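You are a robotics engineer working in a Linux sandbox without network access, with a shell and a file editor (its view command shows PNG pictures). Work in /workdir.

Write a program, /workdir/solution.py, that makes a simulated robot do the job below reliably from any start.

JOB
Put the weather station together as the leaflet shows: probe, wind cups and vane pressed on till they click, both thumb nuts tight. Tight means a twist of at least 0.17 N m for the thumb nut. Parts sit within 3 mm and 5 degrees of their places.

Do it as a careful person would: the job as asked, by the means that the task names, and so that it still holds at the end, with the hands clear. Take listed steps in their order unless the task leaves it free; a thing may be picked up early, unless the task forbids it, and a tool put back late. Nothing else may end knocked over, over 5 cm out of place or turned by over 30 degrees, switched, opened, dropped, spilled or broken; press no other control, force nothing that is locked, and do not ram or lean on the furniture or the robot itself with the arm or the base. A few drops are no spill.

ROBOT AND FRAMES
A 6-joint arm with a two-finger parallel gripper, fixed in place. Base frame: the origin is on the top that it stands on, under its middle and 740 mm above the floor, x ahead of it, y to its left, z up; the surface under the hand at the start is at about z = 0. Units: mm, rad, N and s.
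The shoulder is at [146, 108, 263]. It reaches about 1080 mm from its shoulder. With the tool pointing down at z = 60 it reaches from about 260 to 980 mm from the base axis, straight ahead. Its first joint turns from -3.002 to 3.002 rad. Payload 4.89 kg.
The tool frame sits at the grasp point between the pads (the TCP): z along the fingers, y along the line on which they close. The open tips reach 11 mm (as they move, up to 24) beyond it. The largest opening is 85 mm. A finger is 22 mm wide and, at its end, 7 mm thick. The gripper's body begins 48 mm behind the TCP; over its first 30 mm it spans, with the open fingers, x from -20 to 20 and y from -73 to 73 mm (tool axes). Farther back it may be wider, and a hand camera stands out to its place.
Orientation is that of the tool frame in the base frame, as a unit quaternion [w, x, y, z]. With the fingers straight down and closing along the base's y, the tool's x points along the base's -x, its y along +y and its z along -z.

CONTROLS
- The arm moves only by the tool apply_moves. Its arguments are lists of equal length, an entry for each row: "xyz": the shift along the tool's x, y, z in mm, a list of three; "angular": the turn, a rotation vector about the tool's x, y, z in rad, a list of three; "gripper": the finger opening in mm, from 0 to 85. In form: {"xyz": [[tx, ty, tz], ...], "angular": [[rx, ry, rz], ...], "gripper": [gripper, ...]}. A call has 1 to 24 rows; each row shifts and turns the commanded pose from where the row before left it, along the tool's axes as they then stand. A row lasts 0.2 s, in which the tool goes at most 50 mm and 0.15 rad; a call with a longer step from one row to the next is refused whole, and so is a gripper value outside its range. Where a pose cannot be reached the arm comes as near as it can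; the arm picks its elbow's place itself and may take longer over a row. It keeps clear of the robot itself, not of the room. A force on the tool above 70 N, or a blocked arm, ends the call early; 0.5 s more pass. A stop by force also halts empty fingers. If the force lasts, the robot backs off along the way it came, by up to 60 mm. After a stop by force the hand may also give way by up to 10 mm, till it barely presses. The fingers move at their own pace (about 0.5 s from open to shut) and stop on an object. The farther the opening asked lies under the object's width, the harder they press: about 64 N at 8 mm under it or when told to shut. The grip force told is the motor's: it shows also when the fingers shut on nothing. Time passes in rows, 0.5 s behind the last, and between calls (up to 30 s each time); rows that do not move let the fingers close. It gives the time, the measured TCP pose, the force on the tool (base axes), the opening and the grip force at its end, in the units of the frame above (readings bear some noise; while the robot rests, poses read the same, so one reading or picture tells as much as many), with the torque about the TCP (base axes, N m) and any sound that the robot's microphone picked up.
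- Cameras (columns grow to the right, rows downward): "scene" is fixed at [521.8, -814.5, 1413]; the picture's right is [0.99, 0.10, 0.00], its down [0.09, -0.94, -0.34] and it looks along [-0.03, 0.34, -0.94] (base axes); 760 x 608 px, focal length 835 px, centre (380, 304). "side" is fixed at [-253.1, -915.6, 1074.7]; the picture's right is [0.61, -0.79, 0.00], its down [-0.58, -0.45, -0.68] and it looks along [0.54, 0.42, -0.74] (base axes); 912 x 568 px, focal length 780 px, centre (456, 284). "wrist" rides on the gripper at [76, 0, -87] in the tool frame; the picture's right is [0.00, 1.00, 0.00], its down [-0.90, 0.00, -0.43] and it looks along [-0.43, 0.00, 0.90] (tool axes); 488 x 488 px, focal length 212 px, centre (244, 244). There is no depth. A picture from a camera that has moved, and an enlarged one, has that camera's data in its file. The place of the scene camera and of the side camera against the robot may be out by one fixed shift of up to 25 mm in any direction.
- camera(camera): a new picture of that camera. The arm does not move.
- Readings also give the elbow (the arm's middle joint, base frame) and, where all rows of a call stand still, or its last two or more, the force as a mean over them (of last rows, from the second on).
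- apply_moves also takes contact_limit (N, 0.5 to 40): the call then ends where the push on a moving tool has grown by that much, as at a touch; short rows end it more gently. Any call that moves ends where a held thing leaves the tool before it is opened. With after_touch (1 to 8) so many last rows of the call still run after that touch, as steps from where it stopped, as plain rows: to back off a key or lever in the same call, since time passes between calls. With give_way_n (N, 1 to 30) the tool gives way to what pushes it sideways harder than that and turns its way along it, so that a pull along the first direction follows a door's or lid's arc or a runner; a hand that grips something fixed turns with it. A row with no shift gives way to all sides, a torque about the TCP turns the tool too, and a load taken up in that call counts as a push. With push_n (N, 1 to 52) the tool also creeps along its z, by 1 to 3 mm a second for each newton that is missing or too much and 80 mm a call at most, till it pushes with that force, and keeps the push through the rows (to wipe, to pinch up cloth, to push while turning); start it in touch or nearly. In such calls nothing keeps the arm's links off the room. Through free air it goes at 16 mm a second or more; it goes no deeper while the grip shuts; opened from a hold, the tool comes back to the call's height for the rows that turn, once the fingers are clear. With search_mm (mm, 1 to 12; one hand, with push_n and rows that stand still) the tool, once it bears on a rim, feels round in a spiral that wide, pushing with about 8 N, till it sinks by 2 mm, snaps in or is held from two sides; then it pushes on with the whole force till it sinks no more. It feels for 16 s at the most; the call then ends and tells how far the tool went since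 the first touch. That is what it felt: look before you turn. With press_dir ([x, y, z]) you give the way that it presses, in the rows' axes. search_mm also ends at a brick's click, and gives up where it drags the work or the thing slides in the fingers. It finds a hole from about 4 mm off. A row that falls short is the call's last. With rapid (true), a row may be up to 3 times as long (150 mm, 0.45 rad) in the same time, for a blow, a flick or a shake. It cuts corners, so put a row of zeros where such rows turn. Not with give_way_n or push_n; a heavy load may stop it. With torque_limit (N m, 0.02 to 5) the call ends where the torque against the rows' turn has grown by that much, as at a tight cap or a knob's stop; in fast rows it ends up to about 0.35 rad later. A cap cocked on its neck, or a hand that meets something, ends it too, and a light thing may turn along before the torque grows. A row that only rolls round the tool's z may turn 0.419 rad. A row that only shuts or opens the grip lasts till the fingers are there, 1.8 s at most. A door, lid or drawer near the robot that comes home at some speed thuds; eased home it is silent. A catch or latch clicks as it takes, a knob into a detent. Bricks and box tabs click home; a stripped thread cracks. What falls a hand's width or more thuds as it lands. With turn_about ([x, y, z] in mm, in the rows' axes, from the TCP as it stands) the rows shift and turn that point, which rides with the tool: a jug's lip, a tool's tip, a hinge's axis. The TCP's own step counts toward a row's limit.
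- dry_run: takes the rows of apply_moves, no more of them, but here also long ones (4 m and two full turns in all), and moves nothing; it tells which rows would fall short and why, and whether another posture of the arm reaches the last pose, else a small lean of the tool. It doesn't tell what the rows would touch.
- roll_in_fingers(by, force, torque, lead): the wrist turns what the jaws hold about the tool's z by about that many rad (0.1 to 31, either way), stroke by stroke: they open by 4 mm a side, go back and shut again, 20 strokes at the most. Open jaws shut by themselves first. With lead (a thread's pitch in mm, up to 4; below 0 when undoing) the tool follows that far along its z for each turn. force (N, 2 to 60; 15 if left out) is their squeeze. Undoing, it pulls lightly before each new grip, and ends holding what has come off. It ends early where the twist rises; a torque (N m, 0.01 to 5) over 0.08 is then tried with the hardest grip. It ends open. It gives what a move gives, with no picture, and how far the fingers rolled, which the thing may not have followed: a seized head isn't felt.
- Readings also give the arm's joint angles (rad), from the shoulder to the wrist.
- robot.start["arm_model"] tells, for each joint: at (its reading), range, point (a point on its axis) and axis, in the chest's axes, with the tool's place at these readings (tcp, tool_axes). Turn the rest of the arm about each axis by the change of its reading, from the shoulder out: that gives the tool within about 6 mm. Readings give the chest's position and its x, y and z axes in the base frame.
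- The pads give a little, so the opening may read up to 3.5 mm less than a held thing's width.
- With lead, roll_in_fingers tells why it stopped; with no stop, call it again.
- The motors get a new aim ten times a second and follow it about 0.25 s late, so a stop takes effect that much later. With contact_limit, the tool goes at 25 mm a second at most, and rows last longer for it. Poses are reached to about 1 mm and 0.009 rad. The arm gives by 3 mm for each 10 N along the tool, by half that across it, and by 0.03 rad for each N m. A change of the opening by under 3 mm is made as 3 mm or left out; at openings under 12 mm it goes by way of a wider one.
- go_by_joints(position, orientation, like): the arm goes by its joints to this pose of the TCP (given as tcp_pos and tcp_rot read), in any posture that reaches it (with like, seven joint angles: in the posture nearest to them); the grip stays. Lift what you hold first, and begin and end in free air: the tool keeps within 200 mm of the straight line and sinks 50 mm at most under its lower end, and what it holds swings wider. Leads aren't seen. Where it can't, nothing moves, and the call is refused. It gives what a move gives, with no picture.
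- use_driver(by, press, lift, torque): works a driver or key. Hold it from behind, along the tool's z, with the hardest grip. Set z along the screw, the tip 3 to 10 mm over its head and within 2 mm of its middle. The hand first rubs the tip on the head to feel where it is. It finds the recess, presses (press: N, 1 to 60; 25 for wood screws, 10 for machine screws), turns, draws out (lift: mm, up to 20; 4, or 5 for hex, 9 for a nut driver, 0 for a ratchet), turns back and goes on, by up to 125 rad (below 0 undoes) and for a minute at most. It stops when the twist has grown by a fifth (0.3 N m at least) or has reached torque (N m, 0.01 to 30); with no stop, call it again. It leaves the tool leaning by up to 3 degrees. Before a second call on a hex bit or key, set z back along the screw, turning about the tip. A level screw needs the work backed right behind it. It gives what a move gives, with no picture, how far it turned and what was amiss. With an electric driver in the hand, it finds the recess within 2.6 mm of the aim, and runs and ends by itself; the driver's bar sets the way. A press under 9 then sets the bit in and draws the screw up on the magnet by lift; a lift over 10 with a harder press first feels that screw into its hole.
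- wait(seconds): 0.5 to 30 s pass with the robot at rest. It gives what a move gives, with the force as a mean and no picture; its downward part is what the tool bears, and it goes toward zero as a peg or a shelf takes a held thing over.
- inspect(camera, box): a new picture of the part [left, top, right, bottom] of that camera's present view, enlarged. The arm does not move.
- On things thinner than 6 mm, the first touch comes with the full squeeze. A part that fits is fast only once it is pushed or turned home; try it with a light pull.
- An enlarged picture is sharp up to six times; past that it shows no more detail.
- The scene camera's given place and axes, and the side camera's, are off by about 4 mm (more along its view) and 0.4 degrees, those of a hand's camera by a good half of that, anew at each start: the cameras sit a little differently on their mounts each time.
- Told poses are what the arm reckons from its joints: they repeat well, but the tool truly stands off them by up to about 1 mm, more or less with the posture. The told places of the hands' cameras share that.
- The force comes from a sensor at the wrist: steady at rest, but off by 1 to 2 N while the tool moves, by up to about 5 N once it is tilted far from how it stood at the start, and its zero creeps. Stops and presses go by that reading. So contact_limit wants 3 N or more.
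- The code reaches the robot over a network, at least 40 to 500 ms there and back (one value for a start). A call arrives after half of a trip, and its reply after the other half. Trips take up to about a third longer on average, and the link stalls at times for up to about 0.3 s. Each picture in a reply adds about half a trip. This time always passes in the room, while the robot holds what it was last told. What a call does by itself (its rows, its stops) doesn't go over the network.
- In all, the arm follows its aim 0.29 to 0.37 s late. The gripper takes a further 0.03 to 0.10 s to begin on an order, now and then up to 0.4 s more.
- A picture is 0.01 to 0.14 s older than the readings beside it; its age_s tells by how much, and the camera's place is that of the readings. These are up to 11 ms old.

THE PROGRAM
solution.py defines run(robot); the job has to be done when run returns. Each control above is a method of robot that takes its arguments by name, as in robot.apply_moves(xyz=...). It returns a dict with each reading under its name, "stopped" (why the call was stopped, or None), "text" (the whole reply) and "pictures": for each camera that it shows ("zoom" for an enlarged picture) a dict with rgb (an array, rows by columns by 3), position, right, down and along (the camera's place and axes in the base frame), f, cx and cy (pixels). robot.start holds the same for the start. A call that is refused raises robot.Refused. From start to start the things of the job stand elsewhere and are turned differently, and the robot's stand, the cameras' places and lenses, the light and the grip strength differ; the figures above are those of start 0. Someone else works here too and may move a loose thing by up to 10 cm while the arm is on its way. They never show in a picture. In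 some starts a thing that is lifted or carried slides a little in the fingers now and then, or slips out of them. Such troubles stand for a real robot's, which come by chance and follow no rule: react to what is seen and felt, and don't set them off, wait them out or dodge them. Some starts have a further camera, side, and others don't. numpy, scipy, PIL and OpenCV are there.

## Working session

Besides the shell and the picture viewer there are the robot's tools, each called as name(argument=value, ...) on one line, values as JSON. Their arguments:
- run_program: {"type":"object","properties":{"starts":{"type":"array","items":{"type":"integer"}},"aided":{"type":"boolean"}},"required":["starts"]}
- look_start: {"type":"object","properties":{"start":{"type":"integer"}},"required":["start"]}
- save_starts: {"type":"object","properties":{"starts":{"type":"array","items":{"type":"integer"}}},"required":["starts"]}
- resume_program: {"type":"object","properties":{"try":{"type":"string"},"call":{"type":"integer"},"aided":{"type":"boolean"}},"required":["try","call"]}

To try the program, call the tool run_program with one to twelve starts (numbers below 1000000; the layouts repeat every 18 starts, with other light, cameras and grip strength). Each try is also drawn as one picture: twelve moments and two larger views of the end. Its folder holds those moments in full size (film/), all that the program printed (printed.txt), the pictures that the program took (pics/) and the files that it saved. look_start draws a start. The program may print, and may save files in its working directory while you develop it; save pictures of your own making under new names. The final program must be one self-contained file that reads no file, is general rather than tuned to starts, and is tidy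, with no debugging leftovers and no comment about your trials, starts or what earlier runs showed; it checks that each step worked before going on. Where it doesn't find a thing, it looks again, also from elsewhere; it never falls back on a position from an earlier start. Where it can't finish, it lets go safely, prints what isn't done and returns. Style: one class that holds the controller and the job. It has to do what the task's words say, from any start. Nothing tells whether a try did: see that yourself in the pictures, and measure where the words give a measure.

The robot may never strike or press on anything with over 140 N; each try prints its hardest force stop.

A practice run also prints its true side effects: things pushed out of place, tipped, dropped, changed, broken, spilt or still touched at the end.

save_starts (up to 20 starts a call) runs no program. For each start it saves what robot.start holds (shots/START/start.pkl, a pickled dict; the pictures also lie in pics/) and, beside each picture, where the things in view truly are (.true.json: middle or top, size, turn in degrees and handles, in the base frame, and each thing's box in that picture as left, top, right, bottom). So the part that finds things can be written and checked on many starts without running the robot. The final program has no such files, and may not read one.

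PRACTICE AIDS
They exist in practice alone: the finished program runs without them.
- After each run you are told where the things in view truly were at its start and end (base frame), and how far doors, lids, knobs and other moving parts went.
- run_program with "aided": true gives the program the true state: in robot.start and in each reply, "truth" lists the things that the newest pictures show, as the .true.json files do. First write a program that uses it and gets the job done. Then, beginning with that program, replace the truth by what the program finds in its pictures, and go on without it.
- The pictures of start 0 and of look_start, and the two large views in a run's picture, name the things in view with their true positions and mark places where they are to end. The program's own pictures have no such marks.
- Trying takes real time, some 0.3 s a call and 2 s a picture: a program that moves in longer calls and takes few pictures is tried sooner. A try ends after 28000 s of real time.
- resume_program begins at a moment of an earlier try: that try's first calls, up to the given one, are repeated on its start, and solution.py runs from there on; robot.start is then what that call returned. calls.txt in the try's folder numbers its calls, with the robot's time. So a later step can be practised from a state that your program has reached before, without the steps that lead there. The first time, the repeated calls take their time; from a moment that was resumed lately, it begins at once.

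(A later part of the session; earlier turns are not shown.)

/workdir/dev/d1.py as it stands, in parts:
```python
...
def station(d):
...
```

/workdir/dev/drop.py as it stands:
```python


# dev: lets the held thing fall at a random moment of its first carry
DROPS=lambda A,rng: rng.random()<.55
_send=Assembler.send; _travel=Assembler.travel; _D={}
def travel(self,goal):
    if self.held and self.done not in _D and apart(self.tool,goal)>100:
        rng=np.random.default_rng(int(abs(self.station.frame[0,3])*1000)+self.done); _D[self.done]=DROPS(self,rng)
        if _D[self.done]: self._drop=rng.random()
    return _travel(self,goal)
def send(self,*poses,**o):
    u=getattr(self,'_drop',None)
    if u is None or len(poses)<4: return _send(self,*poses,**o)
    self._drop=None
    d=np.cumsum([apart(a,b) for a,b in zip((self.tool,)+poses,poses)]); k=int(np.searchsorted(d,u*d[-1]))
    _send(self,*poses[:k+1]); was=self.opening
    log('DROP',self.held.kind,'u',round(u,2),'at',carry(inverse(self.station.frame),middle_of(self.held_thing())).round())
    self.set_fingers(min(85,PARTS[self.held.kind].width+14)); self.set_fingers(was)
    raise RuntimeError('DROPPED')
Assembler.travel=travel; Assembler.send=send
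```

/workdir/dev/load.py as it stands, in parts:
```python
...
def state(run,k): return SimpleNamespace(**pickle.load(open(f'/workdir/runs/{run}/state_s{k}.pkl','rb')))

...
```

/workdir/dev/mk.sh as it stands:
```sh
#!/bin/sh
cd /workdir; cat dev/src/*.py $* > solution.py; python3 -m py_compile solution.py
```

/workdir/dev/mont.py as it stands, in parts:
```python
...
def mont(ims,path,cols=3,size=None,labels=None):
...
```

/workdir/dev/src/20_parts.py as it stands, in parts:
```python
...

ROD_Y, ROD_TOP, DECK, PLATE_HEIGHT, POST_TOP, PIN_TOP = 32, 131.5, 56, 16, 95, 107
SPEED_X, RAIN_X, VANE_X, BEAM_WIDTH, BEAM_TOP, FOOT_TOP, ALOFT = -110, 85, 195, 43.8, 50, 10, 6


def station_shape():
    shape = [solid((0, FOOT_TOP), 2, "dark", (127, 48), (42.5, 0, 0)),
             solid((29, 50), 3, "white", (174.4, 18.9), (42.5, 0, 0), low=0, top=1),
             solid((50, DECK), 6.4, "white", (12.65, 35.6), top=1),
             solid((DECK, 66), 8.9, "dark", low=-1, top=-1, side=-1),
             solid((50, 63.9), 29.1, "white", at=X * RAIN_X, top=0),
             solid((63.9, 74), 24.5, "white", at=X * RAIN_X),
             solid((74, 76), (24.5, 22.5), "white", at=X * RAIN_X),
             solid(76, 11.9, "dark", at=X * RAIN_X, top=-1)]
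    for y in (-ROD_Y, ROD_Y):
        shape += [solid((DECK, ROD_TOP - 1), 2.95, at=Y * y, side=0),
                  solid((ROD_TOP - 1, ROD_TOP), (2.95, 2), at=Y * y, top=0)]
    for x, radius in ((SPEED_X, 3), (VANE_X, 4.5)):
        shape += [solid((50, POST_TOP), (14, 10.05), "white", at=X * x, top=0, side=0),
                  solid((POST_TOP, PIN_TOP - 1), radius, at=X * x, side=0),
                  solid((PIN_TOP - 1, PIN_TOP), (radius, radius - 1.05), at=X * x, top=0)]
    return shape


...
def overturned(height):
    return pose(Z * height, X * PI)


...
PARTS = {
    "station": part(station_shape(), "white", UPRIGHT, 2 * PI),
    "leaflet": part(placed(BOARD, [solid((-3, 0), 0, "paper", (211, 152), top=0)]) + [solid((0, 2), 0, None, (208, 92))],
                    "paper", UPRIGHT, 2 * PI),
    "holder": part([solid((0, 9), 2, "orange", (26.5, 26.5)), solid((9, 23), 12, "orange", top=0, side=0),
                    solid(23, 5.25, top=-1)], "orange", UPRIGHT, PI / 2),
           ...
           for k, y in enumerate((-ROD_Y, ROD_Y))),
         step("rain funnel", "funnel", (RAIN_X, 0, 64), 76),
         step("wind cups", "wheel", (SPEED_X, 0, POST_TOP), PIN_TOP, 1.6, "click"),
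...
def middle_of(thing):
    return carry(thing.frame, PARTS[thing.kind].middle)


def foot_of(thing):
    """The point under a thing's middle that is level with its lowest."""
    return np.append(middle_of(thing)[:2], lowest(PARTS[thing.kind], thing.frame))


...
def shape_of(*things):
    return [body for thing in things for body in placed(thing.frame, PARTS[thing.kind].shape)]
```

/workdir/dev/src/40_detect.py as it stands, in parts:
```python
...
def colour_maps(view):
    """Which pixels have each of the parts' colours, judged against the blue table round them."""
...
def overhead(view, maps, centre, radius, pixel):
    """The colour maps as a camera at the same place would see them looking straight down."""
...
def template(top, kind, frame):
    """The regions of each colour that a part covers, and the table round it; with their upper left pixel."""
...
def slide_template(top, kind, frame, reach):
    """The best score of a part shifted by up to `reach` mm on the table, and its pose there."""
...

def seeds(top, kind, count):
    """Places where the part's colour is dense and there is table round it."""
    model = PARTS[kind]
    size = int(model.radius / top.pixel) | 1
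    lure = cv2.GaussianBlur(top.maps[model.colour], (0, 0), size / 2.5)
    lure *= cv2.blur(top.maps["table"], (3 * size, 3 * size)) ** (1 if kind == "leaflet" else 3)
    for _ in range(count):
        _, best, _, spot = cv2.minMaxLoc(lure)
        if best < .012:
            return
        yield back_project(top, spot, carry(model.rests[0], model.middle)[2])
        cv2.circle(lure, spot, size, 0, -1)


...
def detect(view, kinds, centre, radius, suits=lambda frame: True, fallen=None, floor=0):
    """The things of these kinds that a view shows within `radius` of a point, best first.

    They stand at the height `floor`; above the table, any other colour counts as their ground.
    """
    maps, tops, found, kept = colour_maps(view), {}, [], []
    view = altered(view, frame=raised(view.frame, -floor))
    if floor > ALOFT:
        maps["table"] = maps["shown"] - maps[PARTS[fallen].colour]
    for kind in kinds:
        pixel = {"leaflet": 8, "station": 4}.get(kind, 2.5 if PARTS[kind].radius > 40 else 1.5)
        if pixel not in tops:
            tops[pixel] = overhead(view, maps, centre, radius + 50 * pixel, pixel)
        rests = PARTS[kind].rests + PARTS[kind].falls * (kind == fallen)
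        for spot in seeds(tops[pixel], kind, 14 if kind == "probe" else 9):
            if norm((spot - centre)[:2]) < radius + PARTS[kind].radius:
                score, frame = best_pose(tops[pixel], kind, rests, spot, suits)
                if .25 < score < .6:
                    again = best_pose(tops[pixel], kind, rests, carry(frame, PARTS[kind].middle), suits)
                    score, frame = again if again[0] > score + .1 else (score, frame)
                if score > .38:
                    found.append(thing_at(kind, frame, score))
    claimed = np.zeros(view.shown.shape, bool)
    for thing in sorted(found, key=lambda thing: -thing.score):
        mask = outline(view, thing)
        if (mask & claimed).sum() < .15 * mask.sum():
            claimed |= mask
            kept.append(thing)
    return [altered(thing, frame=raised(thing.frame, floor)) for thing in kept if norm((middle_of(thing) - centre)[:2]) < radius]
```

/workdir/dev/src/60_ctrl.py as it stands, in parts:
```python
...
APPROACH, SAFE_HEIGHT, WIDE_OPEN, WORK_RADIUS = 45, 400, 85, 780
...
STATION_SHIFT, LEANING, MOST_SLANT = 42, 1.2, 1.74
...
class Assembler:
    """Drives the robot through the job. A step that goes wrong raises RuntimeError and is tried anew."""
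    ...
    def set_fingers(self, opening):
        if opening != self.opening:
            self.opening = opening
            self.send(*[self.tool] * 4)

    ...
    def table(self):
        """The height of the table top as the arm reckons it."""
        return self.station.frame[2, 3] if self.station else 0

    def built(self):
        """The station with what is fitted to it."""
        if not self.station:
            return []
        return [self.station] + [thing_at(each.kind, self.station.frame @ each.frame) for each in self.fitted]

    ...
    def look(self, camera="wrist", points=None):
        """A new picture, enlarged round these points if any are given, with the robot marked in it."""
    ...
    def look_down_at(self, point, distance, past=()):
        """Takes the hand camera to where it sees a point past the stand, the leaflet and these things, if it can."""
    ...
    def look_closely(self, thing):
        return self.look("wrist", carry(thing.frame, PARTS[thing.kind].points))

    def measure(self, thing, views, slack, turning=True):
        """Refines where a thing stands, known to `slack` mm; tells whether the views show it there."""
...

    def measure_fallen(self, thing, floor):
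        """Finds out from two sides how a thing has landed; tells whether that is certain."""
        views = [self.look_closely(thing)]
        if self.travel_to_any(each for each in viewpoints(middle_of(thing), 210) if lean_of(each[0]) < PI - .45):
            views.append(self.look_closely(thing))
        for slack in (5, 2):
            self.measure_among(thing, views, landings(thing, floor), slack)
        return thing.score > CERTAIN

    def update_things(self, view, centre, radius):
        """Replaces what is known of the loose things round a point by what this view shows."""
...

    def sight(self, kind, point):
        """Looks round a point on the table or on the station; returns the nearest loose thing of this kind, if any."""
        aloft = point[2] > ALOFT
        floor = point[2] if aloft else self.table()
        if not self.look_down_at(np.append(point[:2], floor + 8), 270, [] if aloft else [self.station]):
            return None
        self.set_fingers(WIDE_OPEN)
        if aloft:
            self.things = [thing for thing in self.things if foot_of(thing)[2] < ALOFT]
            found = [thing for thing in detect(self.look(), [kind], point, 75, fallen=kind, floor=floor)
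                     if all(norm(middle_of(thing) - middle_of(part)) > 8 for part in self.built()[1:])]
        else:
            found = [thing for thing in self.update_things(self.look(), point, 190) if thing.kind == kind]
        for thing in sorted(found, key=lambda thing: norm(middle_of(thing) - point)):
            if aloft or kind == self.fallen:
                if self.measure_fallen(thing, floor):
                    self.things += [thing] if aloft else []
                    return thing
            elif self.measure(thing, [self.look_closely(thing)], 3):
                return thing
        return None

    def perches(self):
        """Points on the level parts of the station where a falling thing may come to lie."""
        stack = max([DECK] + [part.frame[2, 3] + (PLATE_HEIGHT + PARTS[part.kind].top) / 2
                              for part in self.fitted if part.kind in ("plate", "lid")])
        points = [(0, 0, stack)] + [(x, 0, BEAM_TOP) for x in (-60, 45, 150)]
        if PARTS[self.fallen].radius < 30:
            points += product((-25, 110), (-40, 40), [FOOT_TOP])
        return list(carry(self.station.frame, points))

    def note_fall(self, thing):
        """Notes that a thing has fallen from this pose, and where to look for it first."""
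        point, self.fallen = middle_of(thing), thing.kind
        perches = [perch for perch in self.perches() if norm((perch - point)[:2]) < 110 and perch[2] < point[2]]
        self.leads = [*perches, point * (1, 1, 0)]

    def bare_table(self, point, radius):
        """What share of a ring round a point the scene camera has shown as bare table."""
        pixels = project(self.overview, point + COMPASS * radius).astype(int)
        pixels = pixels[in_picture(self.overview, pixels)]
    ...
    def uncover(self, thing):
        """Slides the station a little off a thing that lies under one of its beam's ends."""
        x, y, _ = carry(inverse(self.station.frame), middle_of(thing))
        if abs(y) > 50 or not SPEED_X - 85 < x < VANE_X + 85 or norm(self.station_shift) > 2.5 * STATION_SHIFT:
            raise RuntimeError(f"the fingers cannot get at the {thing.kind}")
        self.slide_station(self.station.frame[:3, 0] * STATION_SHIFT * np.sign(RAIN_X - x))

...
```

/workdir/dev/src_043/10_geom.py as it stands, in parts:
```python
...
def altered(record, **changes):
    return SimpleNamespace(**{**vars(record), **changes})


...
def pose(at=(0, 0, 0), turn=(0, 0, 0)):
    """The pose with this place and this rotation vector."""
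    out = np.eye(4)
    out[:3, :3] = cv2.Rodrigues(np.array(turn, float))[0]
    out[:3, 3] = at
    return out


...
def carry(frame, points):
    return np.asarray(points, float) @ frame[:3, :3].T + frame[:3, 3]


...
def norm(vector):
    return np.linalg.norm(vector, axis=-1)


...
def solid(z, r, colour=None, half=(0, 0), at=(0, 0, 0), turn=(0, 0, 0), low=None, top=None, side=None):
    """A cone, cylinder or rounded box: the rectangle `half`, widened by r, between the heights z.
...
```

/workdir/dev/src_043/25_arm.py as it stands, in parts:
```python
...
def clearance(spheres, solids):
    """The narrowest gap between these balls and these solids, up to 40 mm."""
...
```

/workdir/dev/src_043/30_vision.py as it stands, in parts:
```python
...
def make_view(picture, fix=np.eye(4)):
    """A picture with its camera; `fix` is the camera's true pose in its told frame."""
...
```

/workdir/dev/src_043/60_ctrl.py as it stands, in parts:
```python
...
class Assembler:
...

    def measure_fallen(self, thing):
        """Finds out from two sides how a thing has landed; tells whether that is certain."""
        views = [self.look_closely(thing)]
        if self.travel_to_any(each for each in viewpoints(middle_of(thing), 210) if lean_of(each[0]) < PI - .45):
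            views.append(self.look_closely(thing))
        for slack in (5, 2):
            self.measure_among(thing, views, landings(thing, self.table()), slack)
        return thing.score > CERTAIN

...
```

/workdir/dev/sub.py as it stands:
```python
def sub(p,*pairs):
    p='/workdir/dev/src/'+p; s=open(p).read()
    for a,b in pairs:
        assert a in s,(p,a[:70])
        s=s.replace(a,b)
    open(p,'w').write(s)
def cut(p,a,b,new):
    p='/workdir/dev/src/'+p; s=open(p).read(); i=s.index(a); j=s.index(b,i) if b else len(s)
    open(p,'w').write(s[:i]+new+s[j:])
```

run_program(starts=[181,183,186,192], aided=true)

```text
start 181: the program ran to its end; ended at 1091 s after 473 calls; force stops 0; side effects: none; picture: runs/049_start181/film.png
truly, at the start (base frame, mm): weather station base middle [477.0, -229.0, 66.0], turned 175.0 degrees; louver plate middle [792.0, -264.0, 8.0], turned -87.0 degrees; louver plate middle [717.0, 28.0, 8.0], turned 122.0 degrees; louver plate middle [851.0, -12.0, 8.0], turned -25.0 degrees; solar lid middle [955.0, 16.0, 9.0], turned 11.0 degrees; rain funnel middle [363.0, -97.0, 30.0], turned -173.0 degrees; temperature probe middle [696.0, -183.0, 8.0], turned 147.0 degrees; thumb nut middle [618.0, 47.0, 7.0], turned 18.0 degrees; thumb nut middle [549.0, -53.0, 7.0], turned -97.0 degrees; wind cup wheel middle [368.0, 21.0, 25.0], turned 87.0 degrees; wind vane middle [185.0, -307.0, 14.0], turned 77.0 degrees; weather station leaflet middle [517.0, -421.0, 133.0], turned -177.0 degrees; probe holder middle [750.0, -140.0, 12.0], turned 180.0 degrees
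truly, at the end (base frame, mm): weather station base middle [438.0, -226.0, 66.0], turned 175.0 degrees; louver plate middle [480.0, -231.0, 80.0], turned 175.0 degrees; louver plate middle [481.0, -230.0, 64.0], turned -5.0 degrees; louver plate middle [480.0, -230.0, 96.0], turned 175.0 degrees; solar lid middle [408.0, -303.0, 9.0], turned -92.0 degrees; rain funnel middle [363.0, -97.0, 30.0], turned -173.0 degrees; temperature probe middle [480.0, -230.0, 80.0], turned 175.0 degrees; thumb nut middle [618.0, 47.0, 7.0], turned 18.0 degrees; thumb nut middle [549.0, -53.0, 7.0], turned -97.0 degrees; wind cup wheel middle [368.0, 21.0, 25.0], turned 87.0 degrees; wind vane middle [185.0, -307.0, 14.0], turned 77.0 degrees
louver plate 2: DROPPED
solar lid: DROPPED
solar lid: no loose lid is to be seen
solar lid: no loose lid is to be seen
solar lid: no loose lid is to be seen
solar lid: no loose lid is to be seen
Stopped: the solar lid could not be fitted. Not done: solar lid, thumb nut 1, thumb nut 2, rain funnel, wind cups, wind vane.

start 183: the program ran to its end; ended at 765 s after 385 calls; force stops 0; side effects: none; picture: runs/049_start183/film.png
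truly, at the start (base frame, mm): weather station base middle [529.0, 215.0, 66.0], turned 20.0 degrees; louver plate middle [287.0, -71.0, 8.0], turned 46.0 degrees; louver plate middle [461.0, -73.0, 8.0], turned 38.0 degrees; louver plate middle [384.0, -210.0, 8.0], turned 4.0 degrees; solar lid middle [225.0, -228.0, 9.0], turned -132.0 degrees; rain funnel middle [827.0, 210.0, 30.0], turned -163.0 degrees; temperature probe middle [448.0, -145.0, 8.0], turned 143.0 degrees; thumb nut middle [650.0, 72.0, 7.0], turned -51.0 degrees; thumb nut middle [718.0, 121.0, 7.0], turned 9.0 degrees; wind cup wheel middle [826.0, 402.0, 25.0], turned 126.0 degrees; wind vane middle [617.0, 559.0, 14.0], turned -131.0 degrees; probe holder middle [361.0, -7.0, 12.0], turned 45.0 degrees; weather station leaflet middle [282.0, 339.0, 133.0], turned 42.0 degrees
truly, at the end (base frame, mm): weather station base middle [561.0, 228.0, 66.0], turned 20.0 degrees; louver plate middle [521.0, 214.0, 96.0], turned 20.0 degrees; louver plate middle [522.0, 213.0, 64.0], turned 20.0 degrees; louver plate middle [522.0, 213.0, 80.0], turned 20.0 degrees; solar lid middle [522.0, 213.0, 113.0], turned 20.0 degrees; rain funnel middle [827.0, 210.0, 30.0], turned -163.0 degrees; temperature probe middle [522.0, 214.0, 81.0], turned -2.0 degrees; thumb nut middle [533.0, 184.0, 133.0], turned -31.0 degrees; thumb nut middle [594.0, 228.0, 83.0], turned 44.0 degrees; wind cup wheel middle [826.0, 402.0, 25.0], turned 126.0 degrees; wind vane middle [617.0, 559.0, 14.0], turned -131.0 degrees; weather station leaflet middle [282.0, 339.0, 133.0], turned 42.0 degrees
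thumb nut 2: DROPPED
thumb nut 2: there is no room to slide the station
thumb nut 2: there is no room to slide the station
thumb nut 2: there is no room to slide the station
thumb nut 2: there is no room to slide the station
Stopped: the thumb nut 2 could not be fitted. Not done: thumb nut 2, rain funnel, wind cups, wind vane.

start 186: the program ran to its end; ended at 1267 s after 719 calls; force stops 0; side effects: none; picture: runs/049_start186/film.png
truly, at the start (base frame, mm): weather station base middle [318.0, -494.0, 66.0], turned 92.0 degrees; louver plate middle [356.0, -910.0, 8.0], turned -87.0 degrees; louver plate middle [171.0, -589.0, 8.0], turned -111.0 degrees; louver plate middle [374.0, -725.0, 8.0], turned 84.0 degrees; solar lid middle [213.0, -978.0, 9.0], turned -1.0 degrees; rain funnel middle [164.0, -456.0, 30.0], turned 142.0 degrees; temperature probe middle [391.0, -801.0, 8.0], turned -159.0 degrees; thumb nut middle [450.0, -318.0, 7.0], turned -178.0 degrees; thumb nut middle [405.0, -534.0, 7.0], turned 1.0 degrees; wind cup wheel middle [370.0, -214.0, 25.0], turned -109.0 degrees; wind vane middle [341.0, -70.0, 14.0], turned -22.0 degrees; weather station leaflet middle [-32.0, -446.0, 133.0], turned 94.0 degrees
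truly, at the end (base frame, mm): weather station base middle [318.0, -494.0, 66.0], turned 92.0 degrees; louver plate middle [320.0, -536.0, 80.0], turned -88.0 degrees; louver plate middle [320.0, -536.0, 96.0], turned -88.0 degrees; louver plate middle [320.0, -536.0, 64.0], turned 92.0 degrees; solar lid middle [320.0, -536.0, 113.0], turned 92.0 degrees; rain funnel middle [316.0, -452.0, 94.0], turned 98.0 degrees; temperature probe middle [320.0, -536.0, 80.0], turned 104.0 degrees; thumb nut middle [287.0, -538.0, 133.0], turned 48.0 degrees; thumb nut middle [351.0, -535.0, 133.0], turned -12.0 degrees; wind cup wheel middle [312.0, -654.0, 120.0], turned -148.0 degrees; wind vane middle [313.0, -342.0, 120.0], turned 92.0 degrees; weather station leaflet middle [-32.0, -446.0, 133.0], turned 94.0 degrees
louver plate 1: the plate is no longer where it was
louver plate 3: DROPPED
louver plate 3: the arm did not get where it was sent
thumb nut 1: DROPPED
thumb nut 2: DROPPED
rain funnel: DROPPED
wind cups: DROPPED
wind vane: DROPPED
wind vane: the vane does not sit in the fingers as it should
wind vane: it has slipped out of the fingers
The weather station is assembled.

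start 192: the program ran to its end; ended at 807 s after 454 calls; force stops 0; side effects: none; picture: runs/049_start192/film.png
truly, at the start (base frame, mm): weather station base middle [567.0, 131.0, 66.0], turned 46.0 degrees; louver plate middle [222.0, -8.0, 8.0], turned 118.0 degrees; louver plate middle [566.0, -51.0, 8.0], turned -31.0 degrees; louver plate middle [354.0, -136.0, 8.0], turned -40.0 degrees; solar lid middle [323.0, -288.0, 9.0], turned -134.0 degrees; rain funnel middle [533.0, 366.0, 30.0], turned 23.0 degrees; temperature probe middle [656.0, 58.0, 8.0], turned -27.0 degrees; thumb nut middle [466.0, 193.0, 7.0], turned 54.0 degrees; thumb nut middle [447.0, 256.0, 7.0], turned -175.0 degrees; wind cup wheel middle [849.0, 200.0, 25.0], turned -7.0 degrees; wind vane middle [963.0, 429.0, 14.0], turned -115.0 degrees
truly, at the end (base frame, mm): weather station base middle [567.0, 131.0, 66.0], turned 46.0 degrees; louver plate middle [538.0, 100.0, 96.0], turned -134.0 degrees; louver plate middle [538.0, 101.0, 64.0], turned -133.0 degrees; louver plate middle [538.0, 101.0, 80.0], turned 46.0 degrees; solar lid middle [538.0, 101.0, 113.0], turned -134.0 degrees; rain funnel middle [596.0, 163.0, 94.0], turned -51.0 degrees; temperature probe middle [537.0, 101.0, 80.0], turned -134.0 degrees; thumb nut middle [560.0, 79.0, 133.0], turned 7.0 degrees; thumb nut middle [514.0, 123.0, 133.0], turned 107.0 degrees; wind cup wheel middle [465.0, 9.0, 120.0], turned -74.0 degrees; wind vane middle [672.0, 241.0, 120.0], turned 47.0 degrees; weather station leaflet middle [363.0, 428.0, 133.0], turned 44.0 degrees
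louver plate 3: DROPPED
wind cups: DROPPED
wind vane: it has slipped out of the fingers
The weather station is assembled.
```

```bash
cd /workdir; for s in 181 183 186; do echo == $s; grep -n "^!\|DROP\|>fit\|>drag\|>uncover\|>make_way\|  at \|>slide\|stop=[^NT]" runs/049_start$s/log.txt | grep -v "stop=stopped in row [0-9]*: TOUCH" | cut -c1-250 | tail -22; done; python3 - <<'E'
import sys,cv2,glob; sys.path.insert(0,'dev'); from mont import mont
ims=[];lab=[]
for s,n in ((181,8),(183,4)):
    f=sorted(glob.glob(f'runs/049_start{s}/pics/*wrist.png'),key=lambda p:int(p.split('/')[-1].split('_')[0]))
    f=f[-17:-9] if s==181 else f[-4:]
    ims+=[cv2.imread(p)[...,::-1] for p in f]; lab+=[p[9:] for p in f]
mont(ims,'dev/view/a.png',4,size=420,labels=lab)
E
```

```text
== 181
72:!set_on RuntimeError('DROPPED') tcp [ 615. -319.  186.] F [-0.2  0.8  0.4]
84:  at [ 633. -280.   16.] r 638.0
85:>make_way louver plate 2 plate #131
86:>drag plate #131
87:>uncover plate #132
88:>slide station    #132
96:  at [ 633. -280.    8.] r 638.0
97:>make_way louver plate 2 plate #163
98:>drag plate #163
106:  at [ 645. -188.    8.] r 614.0
141:>fit louver plate 3 #201
147:  at [850. -12.   8.] r 790.0
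164:>fit solar lid #228
167:  at [954.  16.   9.] r 895.0
174:DROP lid u 0.98 at [ 10.  78. 187.]
175:!check_station RuntimeError('DROPPED') tcp [ 463. -307.  201.] F [0.1 0.5 0.1]
176:!set_on RuntimeError('DROPPED') tcp [ 463. -307.  201.] F [0.1 0.5 0.1]
217:!find RuntimeError('no loose lid is to be seen') tcp [  89. -381.  112.] F [0.2 0.1 1.1]
238:!find RuntimeError('no loose lid is to be seen') tcp [ 103. -314.  112.] F [0.  0.2 1. ]
259:!find RuntimeError('no loose lid is to be seen') tcp [ 105. -335.  106.] F [0.4 0.  1.2]
284:!find RuntimeError('no loose lid is to be seen') tcp [  58. -416.  119.] F [-0.3 -0.1  0.4]
285:!fit RuntimeError('the solar lid could not be fitted') tcp [  58. -416.  119.] F [-0.3 -0.1  0.4]
== 183
176:>slide station    #268
184:  at [585. 221.  59.] r 570.0
185:>make_way thumb nut 2 nut #299
186:>drag nut #299
187:>uncover nut #300
188:!uncover RuntimeError('there is no room to slide the station') tcp [621. 202. 181.] F [ 0.  -1.2 -0.4]
196:  at [585. 222.  22.] r 570.0
197:>make_way thumb nut 2 nut #314
198:>drag nut #314
199:>uncover nut #315
200:!uncover RuntimeError('there is no room to slide the station') tcp [639. 190. 137.] F [-0.2 -1.1  0. ]
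217:  at [596. 222.  58.] r 580.0
218:>make_way thumb nut 2 nut #348
219:>drag nut #348
220:>uncover nut #349
221:!uncover RuntimeError('there is no room to slide the station') tcp [674. 202. 161.] F [-0.4 -1.5  0. ]
238:  at [597. 221.  58.] r 580.0
239:>make_way thumb nut 2 nut #382
240:>drag nut #382
241:>uncover nut #383
242:!uncover RuntimeError('there is no room to slide the station') tcp [689. 219. 150.] F [ 0.3 -1.2 -0.2]
243:!fit RuntimeError('the thumb nut 2 could not be fitted') tcp [689. 219. 150.] F [ 0.3 -1.2 -0.2]
== 186
274:  at [ 164. -455.   30.] r 467.0
281:DROP funnel u 0.33 at [ 63. 118. 105.]
282:!check_station RuntimeError('DROPPED') tcp [ 200. -476.  127.] F [0.  1.1 0.5]
283:!set_on RuntimeError('DROPPED') tcp [ 200. -476.  127.] F [0.  1.1 0.5]
291:  at [ 196. -467.   30.] r 486.0
308:>fit wind cups #490
311:  at [ 375. -200.   25.] r 373.0
318:DROP wheel u 0.32 at [205. -91. 181.]
320:!check_station RuntimeError('DROPPED') tcp [ 403. -328.  208.] F [0.7 0.8 0.5]
321:!set_on RuntimeError('DROPPED') tcp [ 403. -328.  208.] F [0.7 0.8 0.5]
329:  at [ 404. -327.   25.] r 475.0
353:>fit wind vane #571
356:  at [341. -69.  14.] r 290.0
363:DROP vane u 0.13 at [402. -27.  51.]
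364:!check_station RuntimeError('DROPPED') tcp [ 320. -158.   68.] F [1.  1.2 0.3]
365:!set_on RuntimeError('DROPPED') tcp [ 320. -158.   68.] F [1.  1.2 0.3]
373:  at [ 345. -164.   14.] r 328.0
395:!pick RuntimeError('the vane does not sit in the fingers as it should') tcp [ 341. -219.   67.] F [1.2 1.7 0.6]
397:  #613 t1100.3 apply_moves {} z[341.0, -219.0, 67.1] F[1.0, 1.7, 0.6] T[-0.21, 0.11, 0.14] w14.4 stop=stopped in row 1: the held thing left the tool {'mean force': [1.08, 1.57, 0.35]}
398:!recover RuntimeError('it has slipped out of the fingers') tcp [ 341. -219.   67.] F [1.  1.7 0.6]
406:  at [ 339. -229.   14.] r 361.0
418:  at [ 383. -175.   14.] r 368.0
```

View /workdir/dev/view/a.png

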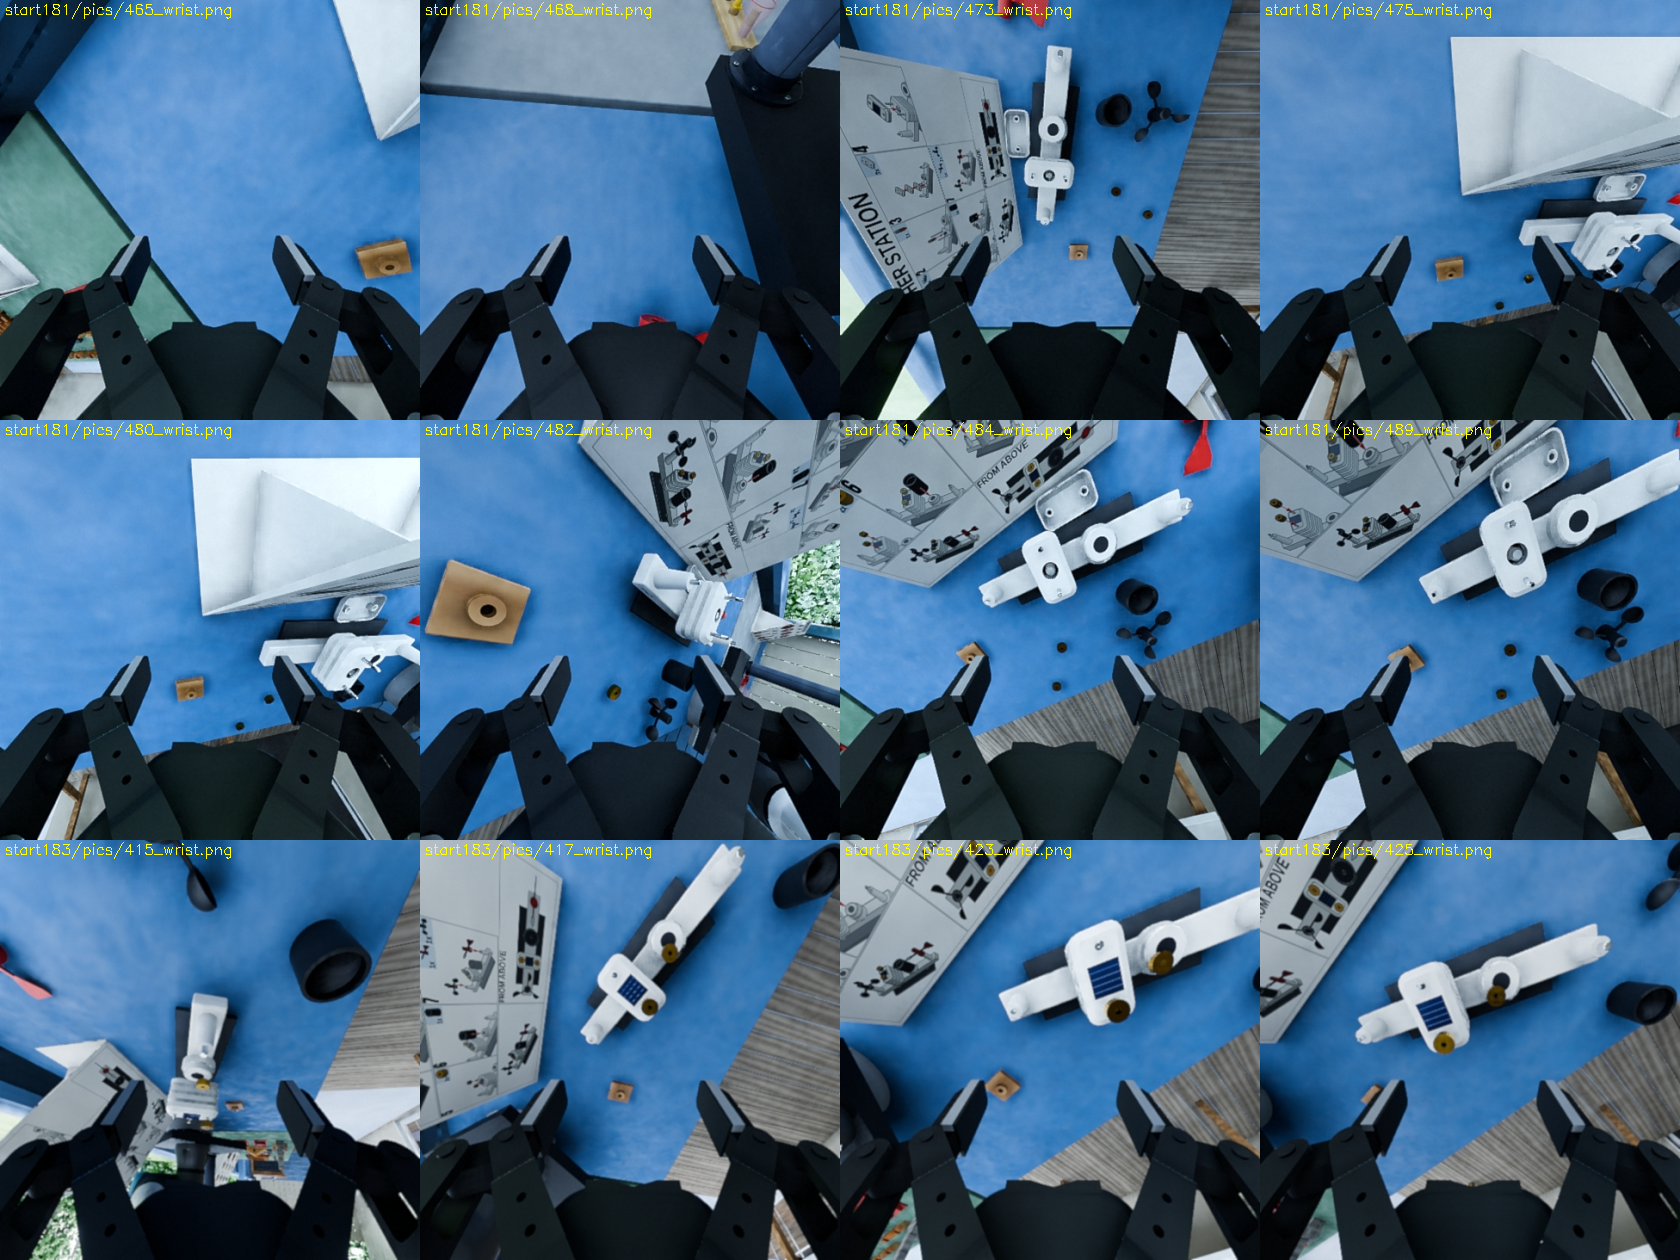

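```bash
cd /workdir; grep -n -B14 -A3 "did not get" runs/049_start186/log.txt | grep -v among | cut -c1-220 | head -30; cat dev/src/30_vision.py | sed -n 45,113p; cat > dev/t_gap.py <<'E'
exec(open('/workdir/dev/load.py').read())
run='049_start181'; S=state(run,4); A=Assembler.__new__(Assembler); vars(A).update(vars(S)); ims=[]; A.fallen='lid'
def P(n):
    p=json.load(open(f'runs/{run}/pics/{n}.json')); p['rgb']=cv2.imread(f'runs/{run}/pics/{n}.png')[...,::-1].copy(); return make_view(p,S.fixes['wrist'])
T=pose((408,-303,0),Z*np.radians(92))@overturned(17.1); C=np.array([463,-307,0.])
names=sorted([f.split('/')[-1][:-4] for f in glob.glob(f'runs/{run}/pics/*wrist.png')],key=lambda n:int(n.split('_')[0]))
for n in [n for n in names if 262<int(n.split('_')[0])<310]+['473_wrist','484_wrist','489_wrist']:
    v=P(n); A.things=[]
    F=[t for t in A.update_things(v,C,190) if t.kind=='lid']
    top=overhead(v,colour_maps(v),C,190+125,2.5)
    reg,low=template(top,'lid',T); out={}
    for k,r in reg.items():
        w=lambda nm: cv2.warpAffine(top.maps[nm],np.c_[np.eye(2),-low].astype(float),r.shape[::-1])
        out[k]=(int(r.sum()),round(float((w(k)*r).sum()/r.sum()),2),round(float((w('shown')*r).sum()/r.sum()),2),round(float((w('white')*r).sum()/r.sum()),2))
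    print(n,[(middle_of(t).round().tolist(),round(float(t.score),2)) for t in F],'seeds',[s[:2].round().tolist() for s in seeds(top,'lid',9)][:3],'true',round(float(slide_template(top,'lid',T,6)[0]),2),out)
E
python3 dev/t_gap.py
```

```text
127-  width 54.0 lean 22.0
128->put_down louver plate 3 #199
129-  #201 t401.5 apply_moves {'contact_limit': 4} z[160.7, -584.7, 24.5] F[0.8, 0.8, 0.3] T[-0.09, 0.1, 0.04] w54.0 stop=stopped in row 1: TOUCH {}
130->find plate #203
135-  at [ 162. -581.    8.] r 590.0
136->pick plate  #209
137-  fit58 measure 1.00 [0.09 0.12 0.  ] [-0.     0.    -0.001] 
138-  fit59 refit 1.00 [ 0.68 -0.01  0.02] [-0.003  0.001 -0.002] 
139-  width 54.0 lean 41.0
140->put_down louver plate 3 #222
141:!put_down RuntimeError('the arm did not get where it was sent') tcp [ 356. -746.  171.] F [-1.1 -1.1  0.2]
142->recover louver plate 3 #225
143-  fit60 measure 0.44 [ 1.08 -0.72 -0.  ] [-0.     0.     0.001] 
144->put_down louver plate 3 #230
    eye = carry(inverse(frame), view.frame[:3, 3])
    rows = edges_of(solids, eye)
    index = np.flatnonzero(in_picture(view, project(view, carry(frame, rows[:, :3])), 4))
    index = index[in_sight(rows[index, :3], eye, solids)]
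    index = index[in_sight(carry(frame, rows[index, :3]), view.frame[:3, 3], view.hiders, 1.)]
    rows = rows[index]
    pixels, ahead, outward = (project(view, carry(frame, rows[:, :3] + .2 * shift))
                              for shift in (0, rows[:, 3:6], rows[:, 6:9]))
    normals = unit((ahead - pixels)[:, ::-1] * (1, -1))
    normals *= np.where((normals * (outward - pixels)).sum(1) < 0, -1, 1)[:, None]
    scale = view.f / norm(rows[:, :3] - eye)
    return SimpleNamespace(points=rows[:, :3], tones=rows[:, 9], pixels=pixels, normals=normals, scale=scale,
                           index=index, eye=eye)


def match_edges(view, solids, frame, reach):
    """Moves each visible edge sample to the best colour step within `reach` mm across it."""
    seen = visible_edges(view, solids, frame)
    seen.weight = np.zeros(len(seen.points))
    if len(seen.points):
        span = max(3, int(reach * np.median(seen.scale) + 1.5))
        offsets = np.arange(-span, span + 1.)
        trial = seen.pixels[:, None] + seen.normals[:, None] * offsets[:, None]
        step = edge_strength(view, trial, seen.normals[:, None], seen.tones, 1.2)
        peak = (step[:, 1:-1] >= step[:, :-2]) & (step[:, 1:-1] > step[:, 2:])
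        merit = peak * np.sqrt(step[:, 1:-1]) * np.exp(-.6 * (offsets[1:-1] / span) ** 2)
        best, row = merit.argmax(1) + 1, np.arange(len(step))
        left, middle, right = step[row, best - 1], step[row, best], step[row, best + 1]
        shift = offsets[best] + np.clip(.5 * (left - right) / np.minimum(left - 2 * middle + right, -1e-6), -1, 1)
        seen.pixels = seen.pixels + seen.normals * shift[:, None]
        seen.weight = peak[row, best - 1] * np.clip((middle - 3) / 22, 0, 1)
    return seen


def fit_edges(views, solids, locate, spread, slack):
    """Fits parameters, zero at first and good to `spread`, to the edges in the views.

    locate(parameters, view) gives the poses of the shape and of the camera; at first the edges lie within
    `slack` mm of their places. Returns the parameters and the share of the edges that were found in place.
    """
    spread = np.array(spread, float)
    guess, share = np.zeros(len(spread)), 0.
    for reach in np.geomspace(1.3 * slack, .5, 4 + int(np.log2(slack))):
        matches = []
        for view in views:
            frame, camera = locate(guess * spread, view)
            matches.append(match_edges(altered(view, frame=camera), solids, frame, reach))
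        weight = np.concatenate([seen.weight for seen in matches])
        if (weight > 0).sum() < 12:
            return guess * spread, 0.

        def misses(values):
            out = []
            for each, seen in zip(views, matches):
                shape, camera = locate(values * spread, each)
                off = project(each, carry(shape, seen.points), camera) - seen.pixels
                out.append((off * seen.normals).sum(1) / seen.scale)
            return np.concatenate(out)

        miss, grain = misses(guess), 1 / np.concatenate([seen.scale for seen in matches])
        slope = np.array([misses(guess + 1e-3 * way) - miss for way in np.eye(len(guess))]).T * 1e3
        step = np.zeros(len(guess))
        for width in reach * np.array([1, .6, .4, .3, .25, .25]):
            trust = weight / (1 + ((miss + slope @ step) / np.maximum(width, grain / 2)) ** 2) ** 2 / .3 ** 2
            matrix = slope.T @ (trust[:, None] * slope) + np.eye(len(guess))
            step = -np.linalg.solve(matrix, slope.T @ (trust * miss) + guess)
        guess = guess + step
        share = np.mean((weight > .1) & (np.abs(miss + slope @ step) < np.maximum(.3, grain)))
    return guess * spread, share
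269_wrist [] seeds [] true 0.0 {'white': (1357, 0.0, 0.01, 0.0), 'table': (445, 0.0, 0.0, 0.0)}
292_wrist [] seeds [[153.0, -373.0], [769.0, -167.0]] true 0.46 {'white': (974, 0.69, 0.79, 0.69), 'table': (380, 0.12, 0.29, 0.05)}
296_wrist [] seeds [[155.0, -373.0]] true 0.52 {'white': (1000, 0.64, 0.75, 0.64), 'table': (384, 0.15, 0.31, 0.05)}
301_wrist [] seeds [] true 0.5 {'white': (1032, 0.52, 0.61, 0.52), 'table': (391, 0.12, 0.28, 0.04)}
307_wrist [] seeds [] true 0.5 {'white': (1021, 0.69, 0.76, 0.69), 'table': (388, 0.12, 0.28, 0.04)}
473_wrist [] seeds [] true 0.58 {'white': (960, 0.79, 0.86, 0.79), 'table': (379, 0.2, 0.34, 0.05)}
484_wrist [] seeds [[769.0, -123.0], [717.0, -125.0]] true 0.72 {'white': (973, 0.87, 0.91, 0.87), 'table': (381, 0.24, 0.36, 0.03)}
489_wrist [] seeds [[496.0, 1.0], [769.0, -153.0]] true 0.73 {'white': (991, 0.81, 0.87, 0.81), 'table': (385, 0.24, 0.36, 0.04)}
```

```bash
cd /workdir && python3 - <<'E'
exec(open('/workdir/dev/sub.py').read())
sub('40_detect.py',
('''def seeds(top, kind, count):
    """Places where the part's colour is dense and there is table round it."""
''','''def seeds(top, kind, count, least_shown):
    """Places where the part's colour is dense and there is table round it, as far as that is shown."""
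'''),
('''    lure *= cv2.blur(top.maps["table"], (3 * size, 3 * size)) ** (1 if kind == "leaflet" else 3)
''','''    table, shown = (cv2.blur(top.maps[name], (3 * size, 3 * size)) for name in ("table", "shown"))
    lure *= (table / np.maximum(shown, least_shown)) ** (1 if kind == "leaflet" else 3)
'''),
('''seeds(tops[pixel], kind, 14 if kind == "probe" else 9):''','''seeds(tops[pixel], kind, 14 if kind in ("probe", fallen) else 9, .2 if kind == fallen else 1):'''))
sub('20_parts.py',
('''ROD_Y, ROD_TOP, DECK, PLATE_HEIGHT, POST_TOP, PIN_TOP = 32, 131.5, 56, 16, 95, 107
SPEED_X, RAIN_X, VANE_X, BEAM_WIDTH, BEAM_TOP, FOOT_TOP, ALOFT = -110, 85, 195, 43.8, 50, 10, 6
''','''SPEED_X, RAIN_X, VANE_X, ROD_Y, BEAM_WIDTH, PLATE_HEIGHT = -110, 85, 195, 32, 43.8, 16
ALOFT, FOOT_TOP, BEAM_TOP, DECK, RING_TOP, POST_TOP, PIN_TOP, ROD_TOP = 6, 10, 50, 56, 76, 95, 107, 131.5
'''),
('solid((74, 76), (24.5, 22.5)','solid((74, RING_TOP), (24.5, 22.5)'),('solid(76, 11.9','solid(RING_TOP, 11.9'),
('(RAIN_X, 0, 64), 76)','(RAIN_X, 0, 64), RING_TOP)'),
('solid((29, 50), 3','solid((29, BEAM_TOP), 3'),('solid((50, DECK)','solid((BEAM_TOP, DECK)'),('solid((50, 63.9)','solid((BEAM_TOP, 63.9)'),('solid((50, POST_TOP)','solid((BEAM_TOP, POST_TOP)'))
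cut('60_ctrl.py','    def sight(self, kind, point):','    def note_fall(self','''    def sight(self, kind, point):
        """Looks round a point on the table or on the station; returns the nearest loose thing of this kind, if any."""
        aloft = point[2] > ALOFT
        if not self.look_down_at(point + Z * 8, 270, [] if aloft else [self.station]):
            return None
        self.set_fingers(WIDE_OPEN)
        view = self.look()
        if aloft:
            self.things = [thing for thing in self.things if foot_of(thing)[2] < ALOFT]
            found = [self.perched(thing, view) for thing in detect(view, [kind], point, 75, fallen=kind, floor=point[2])]
        else:
            found = [thing for thing in self.update_things(view, point, 190) if thing.kind == kind]
        for thing in sorted(filter(None, found), key=lambda thing: norm(middle_of(thing) - point)):
            if aloft or kind == self.fallen:
                if self.measure_fallen(thing):
                    self.things += [thing] if aloft else []
                    return thing
            elif self.measure(thing, [self.look_closely(thing)], 3):
                return thing
        return None

    def stack_top(self):
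        return max([DECK] + [part.frame[2, 3] + (PLATE_HEIGHT + PARTS[part.kind].top) / 2
                             for part in self.fitted if part.kind in ("plate", "lid")])

    def perches(self):
        """Points on the station round which a falling thing may come to lie."""
        return list(carry(self.station.frame, [(0, 0, self.stack_top())] + [(x, 0, BEAM_TOP) for x in (-60, 45, 150)]))

    def perched(self, thing, view):
        """Moves a thing along the line of sight onto the level of the station that bears it; None if it is not loose there."""
        eye, middle, foot = view.frame[:3, 3], middle_of(thing), foot_of(thing)
        for level in sorted((self.stack_top(), RING_TOP, BEAM_TOP, FOOT_TOP), reverse=True):
            shift = (eye - middle) * (self.table() + level - foot[2]) / (eye - middle)[2]
            if clearance(np.array([[*(foot + shift - 2 * Z), PARTS[thing.kind].radius / 4]]), shape_of(*self.built())) < 0:
                loose = all(norm(middle + shift - middle_of(part)) > 8 for part in self.built()[1:])
                return altered(thing, frame=pose(shift) @ thing.frame) if loose else None
        return None

''')
sub('60_ctrl.py',
('''    def measure_fallen(self, thing, floor):
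        """Finds out from two sides how a thing has landed; tells whether that is certain."""
        views = [self.look_closely(thing)]
''','''    def measure_fallen(self, thing):
        """Finds out from two sides how a thing has landed; tells whether that is certain."""
        views, floor = [self.look_closely(thing)], foot_of(thing)[2]
'''),
('''        if abs(y) > 50 or not SPEED_X - 85 < x < VANE_X + 85 or norm(self.station_shift) > 2.5 * STATION_SHIFT:
''','''        covered = abs(y) < 50 and SPEED_X - 85 < x < VANE_X + 85 and foot_of(thing)[2] < ALOFT
        if not covered or norm(self.station_shift) > 2.5 * STATION_SHIFT:
'''))
E
sed -i "s/seeds(top,'lid',9)/seeds(top,'lid',9,.2)/" dev/t_gap.py; python3 dev/t_gap.py | cut -c1-150; grep -n "STATE s[46]" runs/049_start18[13]/log.txt; sed -n 84,108p runs/049_start181/log.txt | cut -c1-200
```

```text
269_wrist [] seeds [] true 0.0 {'white': (1357, 0.0, 0.01, 0.0), 'table': (445, 0.0, 0.0, 0.0)}
292_wrist [([404.0, -300.0, 9.0], 0.5)] seeds [[153.0, -373.0], [359.0, -300.0], [769.0, -167.0]] true 0.46 {'white': (974, 0.69, 0.79, 0.69), 'table'
296_wrist [([405.0, -302.0, 9.0], 0.52)] seeds [[363.0, -300.0], [155.0, -373.0], [605.0, -270.0]] true 0.52 {'white': (1000, 0.64, 0.75, 0.64), 'tabl
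301_wrist [([377.0, -304.0, 9.0], 0.48)] seeds [[358.0, -299.0], [584.0, -270.0]] true 0.5 {'white': (1032, 0.52, 0.61, 0.52), 'table': (391, 0.12, 0.
307_wrist [([404.0, -302.0, 9.0], 0.51)] seeds [[365.0, -299.0], [626.0, -270.0]] true 0.5 {'white': (1021, 0.69, 0.76, 0.69), 'table': (388, 0.12, 0.
473_wrist [([408.0, -303.0, 9.0], 0.63)] seeds [[356.0, -303.0], [408.0, -301.0], [290.0, -190.0]] true 0.58 {'white': (960, 0.79, 0.86, 0.79), 'table
484_wrist [([407.0, -304.0, 9.0], 0.71)] seeds [[360.0, -301.0], [769.0, -123.0], [717.0, -125.0]] true 0.72 {'white': (973, 0.87, 0.91, 0.87), 'table
489_wrist [([406.0, -304.0, 9.0], 0.79)] seeds [[496.0, 1.0], [352.0, -301.0], [769.0, -153.0]] true 0.73 {'white': (991, 0.81, 0.87, 0.81), 'table': 
runs/049_start181/log.txt:163:STATE s4 call 228
runs/049_start183/log.txt:106:STATE s4 call 174
runs/049_start183/log.txt:146:STATE s6 call 228
  at [ 633. -280.   16.] r 638.0
>make_way louver plate 2 plate #131
>drag plate #131
>uncover plate #132
>slide station    #132
>calibrate #139
  fit39 calibrate 0.72 [-3.44  0.06 -0.29] [ 0.    -0.     0.003] [-1.668  1.076 -4.506 -0.001  0.003  0.002]
>find plate #157
  fit41 among 0.89 [0. 0. 0.] [] 
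  among 0.89 lean 0.0
  fit43 among 0.89 [0. 0. 0.] [] 
  among 0.89 lean 0.0
  at [ 633. -280.    8.] r 638.0
>make_way louver plate 2 plate #163
>drag plate #163
  fit44 measure 0.99 [-0.23 -0.21  0.  ] [-0.  0. -0.] 
  #167 t334.7 apply_moves {'contact_limit': 3} z[655.5, -276.4, 39.9] F[-0.6, 0.3, 2.5] T[-0.03, -0.02, 0.01] w0.0 stop=stopped in row 1: TOUCH {}
>find plate #169
  fit46 among 0.85 [0. 0. 0.] [] 
  among 0.85 lean 0.0
  fit48 among 0.85 [0. 0. 0.] [] 
  among 0.85 lean 0.0
  at [ 645. -188.    8.] r 614.0
>pick plate  #175
  fit49 measure 0.99 [0.35 0.1  0.  ] [-0.    -0.    -0.001] 
```

```bash
cd /workdir && echo "049_start181 s4" > dev/resume.txt && dev/mk.sh dev/hooks.py dev/drop.py dev/e6.py
```

```text
(no output)
```

resume_program(try="049_start181", call=228, aided=true)

```text
start 181: the program ran to its end; ended at 687 s after 102 calls; force stops 0; side effects: none; picture: runs/050_start181/film.png
truly, at the start (base frame, mm): weather station base middle [477.0, -229.0, 66.0], turned 175.0 degrees; louver plate middle [792.0, -264.0, 8.0], turned -87.0 degrees; louver plate middle [717.0, 28.0, 8.0], turned 122.0 degrees; louver plate middle [851.0, -12.0, 8.0], turned -25.0 degrees; solar lid middle [955.0, 16.0, 9.0], turned 11.0 degrees; rain funnel middle [363.0, -97.0, 30.0], turned -173.0 degrees; temperature probe middle [696.0, -183.0, 8.0], turned 147.0 degrees; thumb nut middle [618.0, 47.0, 7.0], turned 18.0 degrees; thumb nut middle [549.0, -53.0, 7.0], turned -97.0 degrees; wind cup wheel middle [368.0, 21.0, 25.0], turned 87.0 degrees; wind vane middle [185.0, -307.0, 14.0], turned 77.0 degrees; weather station leaflet middle [517.0, -421.0, 133.0], turned -177.0 degrees; probe holder middle [750.0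, -140.0, 12.0], turned 180.0 degrees
truly, at the end (base frame, mm): weather station base middle [438.0, -226.0, 66.0], turned 175.0 degrees; louver plate middle [480.0, -231.0, 80.0], turned 175.0 degrees; louver plate middle [481.0, -231.0, 64.0], turned -5.0 degrees; louver plate middle [480.0, -230.0, 96.0], turned 175.0 degrees; solar lid middle [417.0, -306.0, 10.0], turned -88.0 degrees; rain funnel middle [363.0, -97.0, 30.0], turned -173.0 degrees; temperature probe middle [480.0, -230.0, 80.0], turned 175.0 degrees; thumb nut middle [618.0, 47.0, 7.0], turned 18.0 degrees; thumb nut middle [549.0, -53.0, 7.0], turned -97.0 degrees; wind cup wheel middle [368.0, 21.0, 25.0], turned 87.0 degrees; wind vane middle [185.0, -307.0, 14.0], turned 77.0 degrees; weather station leaflet middle [517.0, -421.0, 133.0], turned -177.0 degrees; probe holder middle [750.0, -140.0, 12.0], turned 180.0 degrees
solar lid: DROPPED
solar lid: the lid is no longer where it was
solar lid: the lid is no longer where it was
solar lid: the lid is no longer where it was
solar lid: the lid is no longer where it was
Stopped: the solar lid could not be fitted. Not done: solar lid, thumb nut 1, thumb nut 2, rain funnel, wind cups, wind vane.
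```

```bash
cd /workdir && echo "049_start183 s6" > dev/resume.txt
```

```text
(no output)
```

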